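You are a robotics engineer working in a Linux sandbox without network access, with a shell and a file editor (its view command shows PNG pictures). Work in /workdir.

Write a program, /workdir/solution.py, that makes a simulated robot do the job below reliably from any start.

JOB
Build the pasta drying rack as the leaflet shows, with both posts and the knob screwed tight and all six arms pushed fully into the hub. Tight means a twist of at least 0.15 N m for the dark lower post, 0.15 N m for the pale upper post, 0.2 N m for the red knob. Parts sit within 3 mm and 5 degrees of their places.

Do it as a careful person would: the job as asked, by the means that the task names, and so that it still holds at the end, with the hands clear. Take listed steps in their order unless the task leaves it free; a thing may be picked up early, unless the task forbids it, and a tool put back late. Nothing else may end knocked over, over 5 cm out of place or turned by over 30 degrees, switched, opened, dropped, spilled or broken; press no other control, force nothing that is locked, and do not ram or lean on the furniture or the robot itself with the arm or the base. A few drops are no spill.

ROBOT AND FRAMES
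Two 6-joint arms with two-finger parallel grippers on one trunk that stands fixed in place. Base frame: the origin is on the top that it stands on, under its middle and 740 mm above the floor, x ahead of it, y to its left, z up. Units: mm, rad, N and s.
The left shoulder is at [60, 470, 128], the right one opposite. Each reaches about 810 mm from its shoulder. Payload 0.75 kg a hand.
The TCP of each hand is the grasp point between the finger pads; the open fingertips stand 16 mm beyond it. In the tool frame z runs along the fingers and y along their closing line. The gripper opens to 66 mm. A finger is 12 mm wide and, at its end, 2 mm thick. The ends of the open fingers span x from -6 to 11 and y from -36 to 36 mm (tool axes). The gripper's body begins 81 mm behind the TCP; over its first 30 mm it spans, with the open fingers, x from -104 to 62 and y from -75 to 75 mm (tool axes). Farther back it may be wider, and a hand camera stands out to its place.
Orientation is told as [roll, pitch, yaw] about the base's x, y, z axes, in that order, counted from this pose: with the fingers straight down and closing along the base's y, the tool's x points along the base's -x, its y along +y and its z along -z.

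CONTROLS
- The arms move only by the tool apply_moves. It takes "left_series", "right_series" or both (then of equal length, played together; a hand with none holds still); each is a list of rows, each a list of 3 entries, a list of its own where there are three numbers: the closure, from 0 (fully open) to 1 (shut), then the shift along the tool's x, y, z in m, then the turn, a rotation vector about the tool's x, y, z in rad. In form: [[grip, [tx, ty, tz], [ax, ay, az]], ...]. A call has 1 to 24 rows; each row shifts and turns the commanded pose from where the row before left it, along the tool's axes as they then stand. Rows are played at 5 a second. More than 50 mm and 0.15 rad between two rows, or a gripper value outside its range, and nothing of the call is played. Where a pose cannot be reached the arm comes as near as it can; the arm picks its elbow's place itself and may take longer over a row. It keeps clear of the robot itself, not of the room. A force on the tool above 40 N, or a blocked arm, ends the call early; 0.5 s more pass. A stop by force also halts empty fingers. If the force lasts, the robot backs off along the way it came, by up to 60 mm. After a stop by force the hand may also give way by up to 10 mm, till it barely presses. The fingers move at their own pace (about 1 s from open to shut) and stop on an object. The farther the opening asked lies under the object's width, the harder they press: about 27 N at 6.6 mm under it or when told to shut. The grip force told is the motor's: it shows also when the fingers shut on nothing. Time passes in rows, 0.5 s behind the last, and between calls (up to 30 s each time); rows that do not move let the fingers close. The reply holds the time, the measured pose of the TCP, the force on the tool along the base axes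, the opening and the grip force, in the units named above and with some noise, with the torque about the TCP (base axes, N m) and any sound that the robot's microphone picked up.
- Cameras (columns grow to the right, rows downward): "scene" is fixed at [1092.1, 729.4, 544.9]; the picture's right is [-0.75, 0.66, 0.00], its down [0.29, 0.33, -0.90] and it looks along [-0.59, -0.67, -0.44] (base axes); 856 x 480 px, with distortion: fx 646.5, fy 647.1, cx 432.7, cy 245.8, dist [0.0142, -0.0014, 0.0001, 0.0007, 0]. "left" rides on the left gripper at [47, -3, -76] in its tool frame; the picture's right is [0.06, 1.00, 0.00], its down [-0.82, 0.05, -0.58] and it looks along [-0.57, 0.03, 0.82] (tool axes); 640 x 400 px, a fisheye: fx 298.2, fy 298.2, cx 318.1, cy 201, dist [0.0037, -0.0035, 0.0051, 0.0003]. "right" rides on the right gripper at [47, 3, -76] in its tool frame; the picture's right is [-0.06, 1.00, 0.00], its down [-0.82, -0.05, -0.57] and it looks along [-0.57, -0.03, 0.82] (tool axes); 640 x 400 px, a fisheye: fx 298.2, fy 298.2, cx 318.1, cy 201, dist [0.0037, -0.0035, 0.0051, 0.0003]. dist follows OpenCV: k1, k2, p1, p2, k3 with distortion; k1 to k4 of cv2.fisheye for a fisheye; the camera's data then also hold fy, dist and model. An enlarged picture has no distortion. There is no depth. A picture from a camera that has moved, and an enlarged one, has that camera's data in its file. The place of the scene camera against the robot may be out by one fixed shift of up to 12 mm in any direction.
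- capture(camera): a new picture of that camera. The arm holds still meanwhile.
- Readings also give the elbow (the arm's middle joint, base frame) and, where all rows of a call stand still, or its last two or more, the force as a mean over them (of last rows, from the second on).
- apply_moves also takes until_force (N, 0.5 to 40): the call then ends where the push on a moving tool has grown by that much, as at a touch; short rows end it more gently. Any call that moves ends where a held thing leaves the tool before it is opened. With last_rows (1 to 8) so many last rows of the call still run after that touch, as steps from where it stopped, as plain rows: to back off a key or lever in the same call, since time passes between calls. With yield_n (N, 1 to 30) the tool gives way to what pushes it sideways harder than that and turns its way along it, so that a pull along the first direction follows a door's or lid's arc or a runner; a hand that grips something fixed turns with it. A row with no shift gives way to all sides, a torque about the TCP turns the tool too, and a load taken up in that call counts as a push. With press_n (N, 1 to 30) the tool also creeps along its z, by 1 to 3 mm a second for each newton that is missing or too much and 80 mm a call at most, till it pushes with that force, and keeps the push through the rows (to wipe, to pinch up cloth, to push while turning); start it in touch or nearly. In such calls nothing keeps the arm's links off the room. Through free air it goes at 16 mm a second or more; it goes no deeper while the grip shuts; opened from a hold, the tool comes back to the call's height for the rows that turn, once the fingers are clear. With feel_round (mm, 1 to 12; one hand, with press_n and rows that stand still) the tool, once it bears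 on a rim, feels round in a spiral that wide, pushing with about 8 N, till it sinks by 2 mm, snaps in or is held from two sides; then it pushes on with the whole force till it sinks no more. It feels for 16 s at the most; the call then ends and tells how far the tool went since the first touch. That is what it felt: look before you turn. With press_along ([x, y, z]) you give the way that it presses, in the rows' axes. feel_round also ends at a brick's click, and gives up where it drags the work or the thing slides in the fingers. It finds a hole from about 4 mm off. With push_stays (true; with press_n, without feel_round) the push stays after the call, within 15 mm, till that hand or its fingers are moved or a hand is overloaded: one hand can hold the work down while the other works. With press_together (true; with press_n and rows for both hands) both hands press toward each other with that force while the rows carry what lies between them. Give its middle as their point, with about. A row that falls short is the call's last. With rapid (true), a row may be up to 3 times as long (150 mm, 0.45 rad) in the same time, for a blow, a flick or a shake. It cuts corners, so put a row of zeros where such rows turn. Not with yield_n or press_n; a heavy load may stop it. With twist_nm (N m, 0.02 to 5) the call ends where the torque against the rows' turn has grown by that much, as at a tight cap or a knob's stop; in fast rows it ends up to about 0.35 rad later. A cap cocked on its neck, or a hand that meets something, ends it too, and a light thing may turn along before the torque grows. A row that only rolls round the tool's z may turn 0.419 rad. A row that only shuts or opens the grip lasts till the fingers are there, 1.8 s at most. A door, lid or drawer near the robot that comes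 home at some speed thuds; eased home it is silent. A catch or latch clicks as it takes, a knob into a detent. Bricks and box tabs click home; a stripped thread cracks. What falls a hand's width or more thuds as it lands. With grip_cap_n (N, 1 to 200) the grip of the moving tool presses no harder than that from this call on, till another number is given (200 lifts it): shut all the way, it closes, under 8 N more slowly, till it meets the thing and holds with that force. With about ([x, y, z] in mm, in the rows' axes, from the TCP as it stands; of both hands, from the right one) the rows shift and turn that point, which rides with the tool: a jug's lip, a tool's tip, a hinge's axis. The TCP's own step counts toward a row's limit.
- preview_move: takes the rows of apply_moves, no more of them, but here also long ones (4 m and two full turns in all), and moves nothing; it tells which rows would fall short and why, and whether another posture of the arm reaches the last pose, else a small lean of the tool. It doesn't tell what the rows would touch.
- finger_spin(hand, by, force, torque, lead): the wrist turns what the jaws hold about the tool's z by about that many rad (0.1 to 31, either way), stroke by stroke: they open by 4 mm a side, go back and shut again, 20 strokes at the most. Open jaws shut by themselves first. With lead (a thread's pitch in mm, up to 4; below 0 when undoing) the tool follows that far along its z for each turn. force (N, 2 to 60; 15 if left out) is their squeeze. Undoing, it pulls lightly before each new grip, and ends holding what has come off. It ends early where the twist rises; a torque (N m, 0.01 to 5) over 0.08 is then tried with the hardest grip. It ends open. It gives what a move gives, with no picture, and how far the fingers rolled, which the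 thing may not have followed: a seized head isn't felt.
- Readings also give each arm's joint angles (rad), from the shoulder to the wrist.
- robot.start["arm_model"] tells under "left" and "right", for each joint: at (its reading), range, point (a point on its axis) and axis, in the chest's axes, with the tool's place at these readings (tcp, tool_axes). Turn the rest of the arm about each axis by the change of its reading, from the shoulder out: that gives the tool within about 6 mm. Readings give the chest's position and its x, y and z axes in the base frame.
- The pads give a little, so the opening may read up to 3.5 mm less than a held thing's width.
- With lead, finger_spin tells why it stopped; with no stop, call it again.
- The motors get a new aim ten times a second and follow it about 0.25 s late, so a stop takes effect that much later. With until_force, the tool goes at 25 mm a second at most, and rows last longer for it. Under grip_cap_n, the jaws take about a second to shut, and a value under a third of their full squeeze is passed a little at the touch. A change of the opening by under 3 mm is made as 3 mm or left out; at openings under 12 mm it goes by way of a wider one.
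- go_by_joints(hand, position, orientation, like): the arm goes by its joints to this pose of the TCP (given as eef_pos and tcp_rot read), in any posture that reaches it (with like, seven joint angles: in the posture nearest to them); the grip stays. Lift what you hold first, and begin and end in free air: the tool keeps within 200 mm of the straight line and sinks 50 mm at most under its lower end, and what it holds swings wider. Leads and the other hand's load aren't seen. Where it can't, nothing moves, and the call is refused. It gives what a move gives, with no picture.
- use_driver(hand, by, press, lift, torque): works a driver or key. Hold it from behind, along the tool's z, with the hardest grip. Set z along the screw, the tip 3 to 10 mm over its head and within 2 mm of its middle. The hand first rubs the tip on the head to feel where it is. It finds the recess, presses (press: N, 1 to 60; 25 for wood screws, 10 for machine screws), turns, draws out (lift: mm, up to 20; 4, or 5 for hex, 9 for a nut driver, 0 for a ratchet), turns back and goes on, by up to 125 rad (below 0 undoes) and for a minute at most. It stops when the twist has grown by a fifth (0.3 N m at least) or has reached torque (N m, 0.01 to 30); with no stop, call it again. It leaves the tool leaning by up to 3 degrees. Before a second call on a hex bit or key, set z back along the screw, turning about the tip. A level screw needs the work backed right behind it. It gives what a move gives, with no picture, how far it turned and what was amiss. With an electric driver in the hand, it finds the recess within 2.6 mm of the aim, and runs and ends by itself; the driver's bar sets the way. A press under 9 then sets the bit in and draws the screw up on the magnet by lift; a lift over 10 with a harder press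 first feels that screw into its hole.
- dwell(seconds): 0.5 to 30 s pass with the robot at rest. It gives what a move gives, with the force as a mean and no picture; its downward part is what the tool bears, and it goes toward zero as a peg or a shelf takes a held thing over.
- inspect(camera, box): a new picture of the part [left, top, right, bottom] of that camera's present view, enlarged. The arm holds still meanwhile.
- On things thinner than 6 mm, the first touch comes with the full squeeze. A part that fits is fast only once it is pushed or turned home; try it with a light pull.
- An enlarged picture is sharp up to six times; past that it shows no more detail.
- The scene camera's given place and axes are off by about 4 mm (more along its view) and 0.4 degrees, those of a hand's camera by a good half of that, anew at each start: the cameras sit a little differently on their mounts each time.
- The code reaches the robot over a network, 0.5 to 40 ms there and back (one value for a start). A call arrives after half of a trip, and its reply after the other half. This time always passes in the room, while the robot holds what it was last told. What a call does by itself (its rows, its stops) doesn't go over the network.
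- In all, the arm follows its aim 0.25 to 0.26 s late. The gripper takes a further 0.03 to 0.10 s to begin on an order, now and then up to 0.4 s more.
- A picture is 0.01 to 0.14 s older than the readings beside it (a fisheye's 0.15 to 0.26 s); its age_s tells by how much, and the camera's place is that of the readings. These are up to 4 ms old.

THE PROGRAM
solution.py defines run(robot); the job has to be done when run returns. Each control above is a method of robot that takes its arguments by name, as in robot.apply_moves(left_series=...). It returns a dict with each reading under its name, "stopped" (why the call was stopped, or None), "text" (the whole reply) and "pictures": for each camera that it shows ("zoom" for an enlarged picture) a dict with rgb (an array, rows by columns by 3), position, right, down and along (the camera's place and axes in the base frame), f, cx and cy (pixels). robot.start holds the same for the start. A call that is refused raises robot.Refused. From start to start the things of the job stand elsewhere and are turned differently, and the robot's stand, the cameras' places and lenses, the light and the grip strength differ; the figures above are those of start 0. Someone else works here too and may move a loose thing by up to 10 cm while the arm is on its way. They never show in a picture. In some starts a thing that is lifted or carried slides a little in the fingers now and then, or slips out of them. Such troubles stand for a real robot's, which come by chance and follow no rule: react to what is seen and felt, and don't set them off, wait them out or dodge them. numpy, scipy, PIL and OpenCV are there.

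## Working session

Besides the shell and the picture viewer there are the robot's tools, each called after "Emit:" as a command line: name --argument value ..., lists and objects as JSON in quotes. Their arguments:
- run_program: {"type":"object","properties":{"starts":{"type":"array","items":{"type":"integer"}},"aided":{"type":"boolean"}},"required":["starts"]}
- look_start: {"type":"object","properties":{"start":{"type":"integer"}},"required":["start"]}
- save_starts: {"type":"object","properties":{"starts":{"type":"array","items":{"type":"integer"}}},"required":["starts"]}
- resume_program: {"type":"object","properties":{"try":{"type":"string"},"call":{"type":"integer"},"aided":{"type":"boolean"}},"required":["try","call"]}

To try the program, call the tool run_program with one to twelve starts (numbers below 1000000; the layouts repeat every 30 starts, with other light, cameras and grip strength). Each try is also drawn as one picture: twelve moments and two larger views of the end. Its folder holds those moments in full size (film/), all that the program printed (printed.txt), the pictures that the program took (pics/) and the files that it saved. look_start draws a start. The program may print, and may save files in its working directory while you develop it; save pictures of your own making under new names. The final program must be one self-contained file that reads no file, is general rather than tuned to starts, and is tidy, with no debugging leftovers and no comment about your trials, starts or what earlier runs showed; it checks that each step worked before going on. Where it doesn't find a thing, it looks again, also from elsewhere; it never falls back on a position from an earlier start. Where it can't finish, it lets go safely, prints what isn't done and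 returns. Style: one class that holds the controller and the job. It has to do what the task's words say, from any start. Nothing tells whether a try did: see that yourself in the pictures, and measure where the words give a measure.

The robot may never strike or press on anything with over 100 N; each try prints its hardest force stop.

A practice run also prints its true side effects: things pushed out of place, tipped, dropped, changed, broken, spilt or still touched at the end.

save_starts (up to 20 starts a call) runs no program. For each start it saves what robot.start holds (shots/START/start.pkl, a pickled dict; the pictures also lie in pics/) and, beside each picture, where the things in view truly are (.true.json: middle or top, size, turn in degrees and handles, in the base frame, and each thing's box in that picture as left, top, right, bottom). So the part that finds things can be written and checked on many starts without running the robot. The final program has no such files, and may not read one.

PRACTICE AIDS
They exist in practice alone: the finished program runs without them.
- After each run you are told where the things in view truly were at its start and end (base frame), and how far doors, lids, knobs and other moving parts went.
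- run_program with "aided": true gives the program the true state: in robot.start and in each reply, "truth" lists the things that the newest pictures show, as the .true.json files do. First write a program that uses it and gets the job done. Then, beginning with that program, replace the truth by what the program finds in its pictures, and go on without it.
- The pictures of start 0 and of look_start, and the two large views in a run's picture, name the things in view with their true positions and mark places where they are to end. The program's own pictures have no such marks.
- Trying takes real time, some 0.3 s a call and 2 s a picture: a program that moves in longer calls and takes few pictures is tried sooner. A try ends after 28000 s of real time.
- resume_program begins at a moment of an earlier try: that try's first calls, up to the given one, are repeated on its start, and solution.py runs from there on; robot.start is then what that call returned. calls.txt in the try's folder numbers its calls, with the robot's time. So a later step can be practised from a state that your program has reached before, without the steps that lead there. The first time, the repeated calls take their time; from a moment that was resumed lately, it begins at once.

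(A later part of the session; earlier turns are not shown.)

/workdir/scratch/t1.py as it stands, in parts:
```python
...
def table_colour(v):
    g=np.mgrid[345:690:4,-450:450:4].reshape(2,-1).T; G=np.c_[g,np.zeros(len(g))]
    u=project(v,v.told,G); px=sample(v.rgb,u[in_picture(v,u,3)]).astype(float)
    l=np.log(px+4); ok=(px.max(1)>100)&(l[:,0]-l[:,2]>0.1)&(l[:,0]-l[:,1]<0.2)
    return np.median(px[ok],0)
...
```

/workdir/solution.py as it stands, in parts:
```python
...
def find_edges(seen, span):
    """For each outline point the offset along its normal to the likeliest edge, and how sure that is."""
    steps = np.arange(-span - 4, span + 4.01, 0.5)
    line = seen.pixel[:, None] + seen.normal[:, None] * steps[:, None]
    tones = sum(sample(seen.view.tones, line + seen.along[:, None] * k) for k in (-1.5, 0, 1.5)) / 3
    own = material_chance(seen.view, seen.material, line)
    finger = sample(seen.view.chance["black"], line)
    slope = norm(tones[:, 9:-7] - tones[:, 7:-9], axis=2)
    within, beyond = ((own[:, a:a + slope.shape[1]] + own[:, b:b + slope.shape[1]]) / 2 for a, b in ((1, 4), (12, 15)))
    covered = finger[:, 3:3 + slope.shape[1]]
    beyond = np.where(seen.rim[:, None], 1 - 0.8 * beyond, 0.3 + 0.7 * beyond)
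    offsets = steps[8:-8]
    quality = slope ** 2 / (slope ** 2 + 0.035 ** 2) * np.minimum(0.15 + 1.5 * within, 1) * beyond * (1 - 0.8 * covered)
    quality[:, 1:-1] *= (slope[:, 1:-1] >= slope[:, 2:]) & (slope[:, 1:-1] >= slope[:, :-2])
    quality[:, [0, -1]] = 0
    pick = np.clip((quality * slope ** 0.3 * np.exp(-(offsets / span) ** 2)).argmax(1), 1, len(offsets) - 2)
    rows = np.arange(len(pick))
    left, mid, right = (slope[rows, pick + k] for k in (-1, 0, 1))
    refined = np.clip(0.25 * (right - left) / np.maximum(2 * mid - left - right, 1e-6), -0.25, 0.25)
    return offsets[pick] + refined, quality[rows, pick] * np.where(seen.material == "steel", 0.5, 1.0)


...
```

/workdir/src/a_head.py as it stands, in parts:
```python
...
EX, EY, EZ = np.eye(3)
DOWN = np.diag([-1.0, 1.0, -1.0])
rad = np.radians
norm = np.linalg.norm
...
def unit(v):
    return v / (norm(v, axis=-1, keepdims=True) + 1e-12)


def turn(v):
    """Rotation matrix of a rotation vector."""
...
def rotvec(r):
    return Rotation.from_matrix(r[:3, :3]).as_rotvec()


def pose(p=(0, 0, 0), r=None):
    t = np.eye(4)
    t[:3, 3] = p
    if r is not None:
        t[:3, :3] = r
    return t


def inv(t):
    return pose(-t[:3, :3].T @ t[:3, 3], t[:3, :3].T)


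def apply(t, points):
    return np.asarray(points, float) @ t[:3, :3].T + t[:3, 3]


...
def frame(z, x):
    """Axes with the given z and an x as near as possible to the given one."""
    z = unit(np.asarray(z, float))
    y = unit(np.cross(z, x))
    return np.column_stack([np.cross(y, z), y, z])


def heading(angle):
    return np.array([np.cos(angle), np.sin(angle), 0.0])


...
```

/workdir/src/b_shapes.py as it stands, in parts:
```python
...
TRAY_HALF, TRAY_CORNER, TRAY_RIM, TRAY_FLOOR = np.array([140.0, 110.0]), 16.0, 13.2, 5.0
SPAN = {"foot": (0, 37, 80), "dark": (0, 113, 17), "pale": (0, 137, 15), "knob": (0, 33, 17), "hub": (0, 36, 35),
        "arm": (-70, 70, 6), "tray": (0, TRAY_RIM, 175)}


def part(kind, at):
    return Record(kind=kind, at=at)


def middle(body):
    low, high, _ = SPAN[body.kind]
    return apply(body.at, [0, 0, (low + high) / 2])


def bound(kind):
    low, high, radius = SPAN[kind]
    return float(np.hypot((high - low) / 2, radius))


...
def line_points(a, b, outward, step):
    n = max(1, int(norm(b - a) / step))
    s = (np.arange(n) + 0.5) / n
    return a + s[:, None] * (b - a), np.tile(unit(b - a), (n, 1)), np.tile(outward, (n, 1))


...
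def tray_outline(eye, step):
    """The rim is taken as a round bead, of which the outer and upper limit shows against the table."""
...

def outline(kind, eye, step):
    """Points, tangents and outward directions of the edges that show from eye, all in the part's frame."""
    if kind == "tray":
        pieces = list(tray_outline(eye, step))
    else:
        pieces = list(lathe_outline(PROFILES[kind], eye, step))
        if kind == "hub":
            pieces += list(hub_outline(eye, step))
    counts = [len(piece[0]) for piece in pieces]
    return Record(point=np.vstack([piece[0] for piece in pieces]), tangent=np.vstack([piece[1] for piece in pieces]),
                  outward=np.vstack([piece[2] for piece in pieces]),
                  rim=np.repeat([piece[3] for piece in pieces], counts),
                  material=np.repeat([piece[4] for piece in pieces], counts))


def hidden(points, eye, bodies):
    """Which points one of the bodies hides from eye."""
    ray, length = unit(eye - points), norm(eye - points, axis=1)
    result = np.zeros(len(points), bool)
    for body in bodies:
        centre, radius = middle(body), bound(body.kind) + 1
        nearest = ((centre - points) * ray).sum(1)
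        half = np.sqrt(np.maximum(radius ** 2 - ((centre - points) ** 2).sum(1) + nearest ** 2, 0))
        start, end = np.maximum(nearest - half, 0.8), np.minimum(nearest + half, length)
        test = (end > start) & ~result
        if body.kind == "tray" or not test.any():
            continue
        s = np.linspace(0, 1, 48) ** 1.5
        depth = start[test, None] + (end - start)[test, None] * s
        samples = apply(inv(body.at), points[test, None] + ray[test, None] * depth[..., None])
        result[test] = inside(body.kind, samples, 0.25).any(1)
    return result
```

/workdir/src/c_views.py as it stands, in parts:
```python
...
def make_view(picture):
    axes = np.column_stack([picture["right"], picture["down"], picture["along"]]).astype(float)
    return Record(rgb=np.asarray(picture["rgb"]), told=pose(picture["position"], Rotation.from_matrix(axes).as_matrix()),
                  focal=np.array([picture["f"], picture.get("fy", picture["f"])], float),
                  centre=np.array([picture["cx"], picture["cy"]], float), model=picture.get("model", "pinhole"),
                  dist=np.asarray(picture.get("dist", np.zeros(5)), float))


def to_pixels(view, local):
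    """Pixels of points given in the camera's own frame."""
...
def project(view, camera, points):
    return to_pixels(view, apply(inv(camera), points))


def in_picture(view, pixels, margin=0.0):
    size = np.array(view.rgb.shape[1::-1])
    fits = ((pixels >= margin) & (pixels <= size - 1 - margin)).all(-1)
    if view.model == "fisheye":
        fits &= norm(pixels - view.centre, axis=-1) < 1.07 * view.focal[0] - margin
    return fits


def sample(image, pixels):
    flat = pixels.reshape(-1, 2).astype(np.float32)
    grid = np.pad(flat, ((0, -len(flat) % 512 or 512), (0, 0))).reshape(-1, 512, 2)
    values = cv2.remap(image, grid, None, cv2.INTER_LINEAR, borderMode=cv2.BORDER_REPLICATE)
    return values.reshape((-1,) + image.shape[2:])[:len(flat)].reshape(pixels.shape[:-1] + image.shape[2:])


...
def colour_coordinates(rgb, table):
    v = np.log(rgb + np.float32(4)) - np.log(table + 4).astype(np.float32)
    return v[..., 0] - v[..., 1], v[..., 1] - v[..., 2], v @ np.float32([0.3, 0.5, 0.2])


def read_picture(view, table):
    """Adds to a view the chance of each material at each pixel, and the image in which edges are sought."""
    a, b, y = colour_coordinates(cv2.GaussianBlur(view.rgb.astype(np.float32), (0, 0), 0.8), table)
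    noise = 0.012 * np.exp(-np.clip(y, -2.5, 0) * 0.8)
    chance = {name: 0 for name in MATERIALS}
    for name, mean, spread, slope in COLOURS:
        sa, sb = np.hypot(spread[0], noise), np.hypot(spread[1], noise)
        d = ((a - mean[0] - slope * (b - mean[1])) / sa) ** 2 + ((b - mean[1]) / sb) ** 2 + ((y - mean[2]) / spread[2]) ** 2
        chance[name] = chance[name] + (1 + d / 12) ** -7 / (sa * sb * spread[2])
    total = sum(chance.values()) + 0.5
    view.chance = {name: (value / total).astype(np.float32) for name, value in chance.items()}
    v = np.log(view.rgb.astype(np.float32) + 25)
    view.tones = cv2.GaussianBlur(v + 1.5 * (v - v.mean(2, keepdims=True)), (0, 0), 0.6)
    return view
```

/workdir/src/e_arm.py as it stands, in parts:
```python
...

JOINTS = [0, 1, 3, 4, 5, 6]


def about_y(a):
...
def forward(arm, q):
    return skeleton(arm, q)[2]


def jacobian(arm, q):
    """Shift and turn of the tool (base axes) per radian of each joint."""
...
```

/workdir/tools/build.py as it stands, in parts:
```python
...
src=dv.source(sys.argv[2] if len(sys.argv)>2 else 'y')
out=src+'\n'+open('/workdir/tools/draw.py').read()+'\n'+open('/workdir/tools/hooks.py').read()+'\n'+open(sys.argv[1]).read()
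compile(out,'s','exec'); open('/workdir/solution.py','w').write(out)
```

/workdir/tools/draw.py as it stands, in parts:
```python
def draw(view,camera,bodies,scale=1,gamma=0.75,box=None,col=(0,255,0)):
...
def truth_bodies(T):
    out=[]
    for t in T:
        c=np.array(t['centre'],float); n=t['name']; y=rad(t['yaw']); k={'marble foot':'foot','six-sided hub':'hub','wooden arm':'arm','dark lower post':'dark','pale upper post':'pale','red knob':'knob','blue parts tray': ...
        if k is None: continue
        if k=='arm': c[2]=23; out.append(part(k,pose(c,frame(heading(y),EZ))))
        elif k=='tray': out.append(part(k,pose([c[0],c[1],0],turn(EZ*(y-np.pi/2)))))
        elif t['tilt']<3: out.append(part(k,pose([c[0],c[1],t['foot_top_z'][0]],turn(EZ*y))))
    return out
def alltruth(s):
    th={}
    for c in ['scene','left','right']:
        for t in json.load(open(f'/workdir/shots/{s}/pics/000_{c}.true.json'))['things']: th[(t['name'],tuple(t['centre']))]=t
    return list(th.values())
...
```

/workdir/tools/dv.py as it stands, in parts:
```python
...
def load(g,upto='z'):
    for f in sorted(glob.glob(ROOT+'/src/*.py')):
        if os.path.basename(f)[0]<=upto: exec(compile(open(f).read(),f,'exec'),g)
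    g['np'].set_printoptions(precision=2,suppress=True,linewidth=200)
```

```bash
cd /workdir; cp -r src scratch/src_v1; cat > src/d_fit.py <<'E'

# ---------------------------------------------------------------- what is known, and how surely

def make_belief():
    """A Kalman filter over links. A link is a pose (six unknowns, along its own axes) or an arm (twelve: a lasting
    and a wandering error of each joint's reading). Cameras and parts are placed by chains of links."""
    return Record(links=[], covariance=np.zeros((0, 0)))


def link(at, belief=None, arm=None):
    item = Record(at=at.copy(), belief=belief, arm=arm, errors=np.zeros(12))
    if belief is not None:
        first, size = len(belief.covariance), 12 if arm else 6
        item.index = slice(first, first + size)
        belief.links.append(item)
        belief.covariance = np.pad(belief.covariance, (0, size))
    return item


def chained(links):
    t = np.eye(4)
    for item in links:
        t = t @ item.at
    return t


def blur(item, shift, tilt, axes=np.eye(3)):
    """Makes a link less sure by a shift (mm) and a tilt (degrees), along axes given in the link's parent frame."""
    r = item.at[:3, :3].T @ axes
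    block = item.belief.covariance[item.index, item.index]
    block[:3, :3] += (r * np.square(shift)) @ r.T
    block[3:, 3:] += (r * np.square(rad(tilt))) @ r.T


def reset(item, at, shift, tilt, axes=np.eye(3)):
    item.at = at.copy()
    item.belief.covariance[item.index] = 0
    item.belief.covariance[:, item.index] = 0
    blur(item, shift, tilt, axes)


def place_tool(item):
    item.at = forward(item.arm, item.arm.q + item.errors[:6] + item.errors[6:])


def let_wander(item, keep):
    """Keeps only that share of what was known about an arm's wandering errors."""
    part, covariance = slice(item.index.start + 6, item.index.stop), item.belief.covariance
    item.errors[6:] *= keep
    covariance[part] *= keep
    covariance[:, part] *= keep
    covariance[part, part] += np.diag((1 - keep ** 2) * JOINT_WANDER ** 2)
    place_tool(item)


def snapshot(belief):
    return [(item.at.copy(), item.errors.copy()) for item in belief.links], belief.covariance.copy()


def restore(belief, state, drift=None):
    """Sets the belief back to a snapshot, or to that far from it."""
    belief.covariance = state[1].copy()
    for item, (at, errors) in zip(belief.links, state[0]):
        d = np.zeros(12) if drift is None else drift[item.index]
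        if item.arm:
            item.errors = errors + d
            place_tool(item)
        else:
            item.at = at @ pose(d[:3], turn(d[3:6]))


def sensitivity(belief, links, points, directions):
    """How far points that ride on a chain of links move along the directions, for each unknown."""
    rows, t = np.zeros((len(points), len(belief.covariance))), np.eye(4)
    for item in links:
        t = t @ item.at
        if item.belief is belief:
            twist = np.hstack([directions, np.cross(points - t[:3, 3], directions)])
            if item.arm:
                rows[:, item.index] = np.tile(twist @ jacobian(item.arm, item.arm.q + item.errors[:6]), 2)
            else:
                rows[:, item.index] = (twist.reshape(-1, 2, 3) @ t[:3, :3]).reshape(-1, 6)
    return rows


def spread(belief, links, others, point, directions=np.eye(3)):
    """The largest standard deviation (mm) of a point on one chain of links against another chain."""
    points = np.tile(point, (len(directions), 1))
    rows = sensitivity(belief, links, points, directions) - sensitivity(belief, others, points, directions)
    return float(np.sqrt(max(np.linalg.eigvalsh(rows @ belief.covariance @ rows.T)[-1], 0.0)))


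# ---------------------------------------------------------------- fitting outlines to pictures

def visible_outline(view, body, bodies, spacing=5.0):
    camera = chained(view.links)
    eye = camera[:3, 3]
    if unit(middle(body) - eye) @ camera[:3, 2] < 0.1:
        return None
    scale = view.focal[0] / max(norm(middle(body) - eye), 40.0)
    edge = outline(body.kind, apply(inv(body.at), eye), max(spacing / scale, bound(body.kind) / 45))
    world = apply(body.at, edge.point)
    pixel = project(view, camera, world)
    keep = in_picture(view, pixel, 4) & (unit(world - eye) @ camera[:3, 2] > 0.3)
    keep[keep] = ~hidden(world[keep], eye, bodies)
    if keep.sum() < 6:
        return None
    world, pixel = world[keep], pixel[keep]
    along, out = (project(view, camera, world + 0.05 * d[keep] @ body.at[:3, :3].T) - pixel
                  for d in (edge.tangent, edge.outward))
    along = unit(along)
    normal = np.column_stack([along[:, 1], -along[:, 0]])
    normal *= np.where((normal * out).sum(1) < 0, -1, 1)[:, None]
    beside = world + unit(edge.outward[keep]) @ body.at[:3, :3].T * 1.2
    backed = hidden(eye + (beside - eye) * 3, eye, [b for b in bodies if COLOUR_OF[b.kind] == COLOUR_OF[body.kind]])
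    return Record(view=view, body=body, point=edge.point[keep], pixel=pixel, along=along, normal=normal, scale=scale,
                  rim=edge.rim[keep] & ~backed, material=edge.material[keep], share=keep.mean())


def material_chance(view, materials, pixels):
    result = np.full(pixels.shape[:-1], 0.5, np.float32)
    for name in set(materials) - {"steel"}:
        result[materials == name] = sample(view.chance[name], pixels[materials == name])
    return result


def best_shift(seen, radius):
    """The shift in the picture that best lays the outline on the part's colour, and how well it does."""
    use = np.flatnonzero(seen.rim & (seen.material != "steel"))
    if len(use) < 6:
        return np.zeros(2), 0.0
    use = use[::len(use) // 120 + 1]
    best, step = np.zeros(2), max(radius / 12, 1.0)
    for span in (radius, 1.5 * step):
        steps = np.arange(-np.ceil(span / step), np.ceil(span / step) + 1) * step
        shifts = best + np.stack(np.meshgrid(steps, steps), -1).reshape(-1, 2)
        at = seen.pixel[use, None] + shifts
        depth = seen.normal[use, None] * min(max(step, 1.5), max(3 * seen.scale, 1.5))
        gain = (material_chance(seen.view, seen.material[use], at - depth)
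                - material_chance(seen.view, seen.material[use], at + depth))
        score = gain.mean(0) * (1 - 0.25 * ((shifts / radius) ** 2).sum(1))
        best, step = shifts[score.argmax()], max(step / 4, 0.7)
    return best, float(score.max())


def find_edges(seen, span):
    """For each outline point the offset along its normal to the likeliest edge, and how sure that is."""
    steps = np.arange(-span - 4, span + 4.01, 0.5)
    line = seen.pixel[:, None] + seen.normal[:, None] * steps[:, None]
    tones = sum(sample(seen.view.tones, line + seen.along[:, None] * k) for k in (-1.5, 0, 1.5)) / 3
    own = material_chance(seen.view, seen.material, line)
    slope = norm(tones[:, 9:-7] - tones[:, 7:-9], axis=2)
    within, beyond = ((own[:, a:a + slope.shape[1]] + own[:, b:b + slope.shape[1]]) / 2 for a, b in ((1, 4), (12, 15)))
    covered = sample(seen.view.chance["black"], line[:, 3:3 + slope.shape[1]]) * (seen.body.kind != "finger")
    beyond = np.where(seen.rim[:, None], 1 - 0.8 * beyond, 0.3 + 0.7 * beyond)
    offsets = steps[8:-8]
    quality = slope ** 2 / (slope ** 2 + 0.035 ** 2) * np.minimum(0.15 + 1.5 * within, 1) * beyond * (1 - 0.8 * covered)
    quality[:, 1:-1] *= (slope[:, 1:-1] >= slope[:, 2:]) & (slope[:, 1:-1] >= slope[:, :-2])
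    quality[:, [0, -1]] = 0
    pick = np.clip((quality * slope ** 0.3 * np.exp(-(offsets / span) ** 2)).argmax(1), 1, len(offsets) - 2)
    rows = np.arange(len(pick))
    left, mid, right = (slope[rows, pick + k] for k in (-1, 0, 1))
    refined = np.clip(0.25 * (right - left) / np.maximum(2 * mid - left - right, 1e-6), -0.25, 0.25)
    return offsets[pick] + refined, quality[rows, pick] * np.where(seen.material == "steel", 0.5, 1.0)


def solve(belief, prior, drift, matches, rounds=3):
    """Moves the links so that outline points meet their edges (robust Gauss-Newton); returns their drift."""
    for _ in range(rounds):
        information, pull = np.zeros_like(prior[1]), np.zeros(len(drift))
        for seen in matches:
            camera = chained(seen.view.links)
            world = apply(chained(seen.body.links), seen.point)
            local = apply(inv(camera), world)
            pixel = to_pixels(seen.view, local)
            miss = ((seen.target - pixel) * seen.normal).sum(1)
            slope = np.column_stack([((to_pixels(seen.view, local + 0.01 * e) - pixel) * seen.normal).sum(1) / 0.01
                                     for e in np.eye(3)]) @ camera[:3, :3].T
            rows = sensitivity(belief, seen.body.links, world, slope) - sensitivity(belief, seen.view.links, world, slope)
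            weight = seen.weight / (1 + (miss / seen.slack) ** 2) ** 2
            information += rows.T @ (rows * weight[:, None])
            pull += rows.T @ (weight * miss)
        posterior = np.linalg.solve(np.eye(len(drift)) + prior[1] @ information, prior[1])
        drift = posterior @ (pull + information @ drift)
        restore(belief, prior, drift)
        belief.covariance = (posterior + posterior.T) / 2
    return drift


def fit(belief, views, bodies, others=(), spans=(3.0, 1.6, 0.8, 0.4, 0.0)):
    """Updates the belief from the bodies' outlines in the views. Each body gets its support: how many of its
    outline's points were found, and how many lay open to view. The others only hide things."""
    everything = list(bodies) + [b for b in others if not any(b is body for body in bodies)]

    def outlines():
        for body in everything:
            body.at = chained(body.links)
        found = (visible_outline(view, body, everything) for view in views for body in bodies)
        return [seen for seen in found if seen is not None]

    prior, drift = snapshot(belief), np.zeros(len(belief.covariance))
    for _ in range(2):
        matches, needed = outlines(), False
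        for seen in matches:
            across = chained(seen.view.links)[:3, :2].T
            radius = 3 * spread(belief, seen.body.links, seen.view.links, middle(seen.body), across) * seen.scale
            shift, score = best_shift(seen, max(radius, 6.0))
            seen.target, seen.slack = seen.pixel + shift, max(radius / 3, 6.0)
            seen.weight = np.full(len(seen.pixel), (score > 0.1) * 4 / len(seen.pixel) / max(3.0, seen.scale) ** 2)
            needed |= radius > 5
        if not needed:
            break
        drift = solve(belief, prior, drift, matches, 4)
    for level, span in enumerate(spans):
        matches = outlines()
        for seen in matches:
            reach = np.ceil(min(max(span * seen.scale, 1 + len(spans) - level), 16.0))
            seen.offset, seen.quality = find_edges(seen, reach)
            seen.target = seen.pixel + seen.normal * seen.offset[:, None]
            noise = np.hypot(0.3, 0.1 * seen.scale) + 0.25 * (reach - 2)
            seen.slack = max(0.8 * reach, 2.5 * noise)
            seen.weight = seen.quality * min(1.0, 30 / len(seen.pixel)) / noise ** 2
        drift = solve(belief, prior, drift, matches)
    for body in everything:
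        body.at = chained(body.links)
    for body in bodies:
        body.support = np.zeros((len(views), 2))
    for seen in matches:
        pixel = project(seen.view, chained(seen.view.links), apply(seen.body.at, seen.point))
        miss = ((seen.target - pixel) * seen.normal).sum(1)
        good = (seen.quality > 0.3) & (np.abs(miss) < max(1.0, 0.3 * seen.scale))
        open_to_view = (sample(seen.view.chance["black"], pixel - 3 * seen.normal) < 0.5) | (seen.body.kind == "finger")
        index = [view is seen.view for view in views].index(True)
        seen.body.support[index] = good.sum(), ((open_to_view & seen.rim & (seen.material != "steel")) | good).sum()


def confirmed(body):
    """Whether at least one view of the last fit bore the body out."""
    good, shown = body.support.T
    return bool(((good >= 14) & (good > 0.6 * shown)).any())
E
python3 - <<'E'
import re
p='/workdir/src/b_shapes.py'; s=open(p).read()
s=s.replace('''"arm": (-70, 70, 6), "tray": (0, TRAY_RIM, 175)}
''','''"arm": (-70, 70, 6), "tray": (0, TRAY_RIM, 175), "finger": (0, 16, 12)}
COLOUR_OF = {"foot": "marble", "dark": "dark", "pale": "pale", "knob": "red", "hub": "dark", "arm": "pale",
             "tray": "blue", "finger": "black"}
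# The corners of a fingertip as its own camera sees them, with y counted from the pad.
FINGERTIP = np.array([(11.96, 8.89, 0.0), (8.66, 1.2, 16.94), (8.37, 0.0, 17.5), (-1.38, 0.0, 17.25), (-7.28, 1.33, 0.0)])
''')
s=s.replace('''def part(kind, at):
    return Record(kind=kind, at=at)
''','''def part(kind, *links):
    return Record(kind=kind, links=list(links), at=chained(links))
''')
s=s.replace('''def outline(kind, eye, step):''','''def finger_outline(step):
    for a, b, outward in zip(FINGERTIP, FINGERTIP[1:], (EX, EZ, EZ - EY, -EX - EY)):
        yield *line_points(a, b, outward, step), True, "black"


def outline(kind, eye, step):''')
s=s.replace('''        pieces = list(tray_outline(eye, step))
''','''        pieces = list(tray_outline(eye, step))
    elif kind == "finger":
        pieces = list(finger_outline(step))
''')
s=s.replace('if body.kind == "tray" or not test.any():','if body.kind in ("tray", "finger") or not test.any():')
open(p,'w').write(s)
p='/workdir/src/c_views.py'; s=open(p).read()
s=s.replace('''def read_picture(view, table):
    """Adds to a view the chance of each material at each pixel, and the image in which edges are sought."""
    a, b, y = colour_coordinates(cv2.GaussianBlur(view.rgb.astype(np.float32), (0, 0), 0.8), table)
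''','''def table_colour(view):
    """The colour of the table top in a camera's whole picture."""
    grid = np.mgrid[345:690:4, -560:560:4, 0:1].reshape(3, -1).T
    pixels = project(view, view.told, grid)
    rgb = sample(view.rgb, pixels[in_picture(view, pixels, 3)]).astype(float)
    a, b, _ = colour_coordinates(rgb, np.ones(3))
    plain = (rgb.max(1) > 100) & (a + b > 0.1) & (a < 0.2)
    return np.median(rgb[plain], axis=0) if plain.sum() > 200 else None


def read_picture(view, table):
    """Adds to a view the chance of each material at each pixel, and the image in which edges are sought."""
    a, b, y = colour_coordinates(cv2.GaussianBlur(view.rgb.astype(np.float32), (0, 0), 0.8), table)
    plain = (np.abs(a) < 0.03) & (np.abs(b) < 0.05) & (y > -0.5)
    if plain.mean() > 0.05:
        y = y - np.percentile(y[plain], 65)
''')
open(p,'w').write(s)
p='/workdir/src/e_arm.py'; s=open(p).read()
s=s.replace('''JOINTS = [0, 1, 3, 4, 5, 6]
''','''JOINTS = [0, 1, 3, 4, 5, 6]
JOINT_ERROR, JOINT_WANDER = rad([1.0, 1.0, 1.2, 2.5, 2.5, 3.0]), rad([0.08, 0.12, 0.15, 0.2, 0.2, 0.2])
''')
open(p,'w').write(s)
p='/workdir/tools/draw.py'; s=open(p).read()
s=s.replace("part(k,pose(c,frame(heading(y),EZ)))","part(k,link(pose(c,frame(heading(y),EZ))))").replace("part(k,pose([c[0],c[1],0],turn(EZ*(y-np.pi/2))))","part(k,link(pose([c[0],c[1],0],turn(EZ*(y-np.pi/2)))))").replace("part(k,pose([c[0],c[1],t['foot_top_z'][0]],turn(EZ*y)))","part(k,link(pose([c[0],c[1],t['foot_top_z'][0]],turn(EZ*y))))")
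open(p,'w').write(s)
E
cat > scratch/f3.py <<'E'
import sys; sys.path.insert(0,'tools'); import dv; dv.load(globals()); exec(open('tools/draw.py').read())
out=[]
for s in range(20):
    st=pickle.load(open(f'shots/{s}/start.pkl','rb'))
    for h in ('left','right'):
        v=make_view(st['pictures'][h]); tab=table_colour(v)
        if tab is None: print(s,h,'no table'); continue
        read_picture(v,tab)
        T=pose(st[h+'_eef_pos'],Rotation.from_euler('xyz',st[h+'_tcp_rot']).as_matrix()@DOWN)
        B=make_belief(); m=link(inv(T)@v.told,B); m0=m.at.copy(); blur(m,3,0.25); v.links=[m]
        F=[part('finger',link(pose([0,g*st[h+'_opening']/2,0],np.diag([1,g,1])))) for g in (-1,1)]
        fit(B,[v],F); d=m.at[:3,3]-m0[:3,3]; ok=all(confirmed(f) for f in F)
        print(s,h,m0[:3,3],d,np.degrees(rotvec(inv(m0)@m.at)),F[0].support[0],F[1].support[0],ok) if s<6 or not ok else 0
        if ok: out.append(np.r_[m0[:3,3]*[1,1 if h=='left' else -1,1],d,m.at[:3,3]*[1,1 if h=='left' else -1,1]])
out=np.array(out); print(len(out),out.mean(0),out.std(0))
E
python3 scratch/f3.py
```

```text
0 left [ 46.45  -3.31 -76.93] [-0.37  1.26  0.75] [ 0.18  0.25 -0.16] [24. 27.] [27. 27.] True
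0 right [ 47.21   4.48 -76.92] [-1.91 -1.4   4.08] [ 0.11  0.12 -0.27] [26. 27.] [28. 28.] True
1 left [ 47.79  -2.96 -76.6 ] [-3.19 -1.78  4.43] [ 0.14  0.06 -0.08] [29. 29.] [27. 27.] True
1 right [ 45.99   1.59 -76.6 ] [ 2.21  1.27 -1.58] [ 0.15 -0.1   0.08] [26. 26.] [26. 26.] True
2 left [ 48.06  -2.84 -76.43] [-4.38  1.8   6.89] [ 0.15  0.15 -0.03] [28. 29.] [29. 29.] True
2 right [ 46.45   1.97 -76.49] [-0.49  2.73  5.11] [ 0.09  0.1  -0.43] [22. 27.] [27. 29.] True
3 left [ 47.78  -2.57 -76.37] [-3.1   1.31  6.21] [ 0.02  0.25 -0.3 ] [29. 29.] [29. 29.] True
3 right [ 46.43   1.76 -76.6 ] [-2.7  -0.84  7.24] [ 0.2  -0.05 -0.02] [29. 29.] [29. 29.] True
4 left [ 46.89  -2.06 -76.6 ] [ 1.41 -2.24 -1.37] [ 0.11 -0.05  0.07] [26. 26.] [26. 26.] True
4 right [ 48.52   2.33 -76.55] [-3.54 -0.06  2.41] [ 0.    0.36 -0.2 ] [27. 27.] [28. 28.] True
5 left [ 47.64  -2.42 -76.78] [-4.49  0.01  7.19] [ 0.16  0.12 -0.03] [29. 29.] [29. 29.] True
5 right [ 46.75   1.32 -76.49] [-1.52  0.34  3.96] [-0.05  0.07 -0.13] [26. 28.] [28. 28.] True
40 [ 47.16  -2.8  -76.54  -0.97  -0.24   2.72  46.19  -2.51 -73.82] [0.91 0.79 0.21 2.29 1.77 2.27 1.91 1.59 2.26]
```

```bash
cd /workdir; python3 - <<'E'
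p='/workdir/src/b_shapes.py'; s=open(p).read()
s=s.replace("[(11.96, 8.89, 0.0), (8.66, 1.2, 16.94), (8.37, 0.0, 17.5), (-1.38, 0.0, 17.25), (-7.28, 1.33, 0.0)]","[(12.9, 8.9, -2.7), (9.6, 1.2, 14.25), (9.35, 0.0, 14.8), (-0.4, 0.0, 14.55), (-6.3, 1.3, -2.7)]")
open(p,'w').write(s)
E
cat > scratch/g1.py <<'E'
import sys; sys.path.insert(0,'tools'); import dv; dv.load(globals()); exec(open('tools/draw.py').read())
out=[]
for s in (1,7):
    L=pickle.load(open(f'runs/005_start{s}/log.pkl','rb'))
    tab=table_colour(make_view(L[0]['pics']['scene']))
    z=[read_picture(make_view(l['pics']['zoom']),tab) for l in L if 'zoom' in l['pics']][:7]
    B=make_belief(); cam=link(z[0].told,B); blur(cam,8,0.4)
    for v in z: v.links=[cam]
    T=truth_bodies(alltruth(s)); fit(B,z,T)
    print([ (b.kind,confirmed(b)) for b in T])
    row=[]
    for tr in [b for b in T if b.kind=='tray']:
        v=min(z[5:],key=lambda v:norm(project(v,cam.at,tr.at[:3,3])-[428,240]))
        g=np.stack(np.meshgrid(np.arange(-150,150,.5),np.arange(120,-120,-.5)),-1); P=apply(tr.at,np.dstack([g,0*g[...,0]+5]))
        im=sample(v.rgb,project(v,cam.at,P))[:,:,::-1].copy()
        for x in range(-150,150,50):
            for y in range(-100,101,50): cv2.circle(im,(2*(x+150),2*(120-y)),2,(0,0,255),-1)
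        row.append(im); print(s,tr.at[:3,3],[(b.kind,apply(inv(tr.at),b.at[:3,3]).round().tolist()) for b in T if b.kind!='tray' and norm(b.at[:3,3]-tr.at[:3,3])<150])
    out.append(np.hstack(row))
cv2.imwrite('scratch/a.jpg',np.vstack(out))
E
python3 scratch/g1.py
```

```text
[('foot', True), ('hub', True), ('arm', True), ('arm', True), ('arm', True), ('arm', True), ('arm', True), ('arm', True), ('dark', True), ('knob', True), ('tray', True), ('tray', True)]
1 [520. 255.   0.] [('arm', [-4.0, 0.0, 23.0]), ('arm', [46.0, 0.0, 23.0]), ('arm', [96.0, 0.0, 23.0])]
1 [ 543. -353.    0.] [('hub', [-86.0, 44.0, 5.0]), ('arm', [-4.0, -0.0, 23.0]), ('arm', [46.0, -0.0, 23.0]), ('arm', [96.0, 0.0, 23.0]), ('dark', [-90.0, -55.0, 5.0])]
[('foot', True), ('hub', True), ('arm', True), ('arm', True), ('arm', True), ('arm', False), ('arm', True), ('arm', False), ('dark', True), ('pale', True), ('knob', True), ('tray', True), ('tray', True)]
7 [498. 298.   0.] [('arm', [-4.0, -0.0, 23.0]), ('arm', [46.0, -0.0, 23.0]), ('arm', [96.0, -0.0, 23.0]), ('pale', [-111.0, 64.0, 5.0]), ('knob', [-121.0, -46.0, 5.0])]
7 [ 502. -384.    0.] [('hub', [-84.0, 46.0, 5.0]), ('arm', [-3.0, 0.0, 23.0]), ('arm', [46.0, 0.0, 23.0]), ('arm', [96.0, 0.0, 23.0]), ('dark', [-90.0, -55.0, 5.0])]
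```

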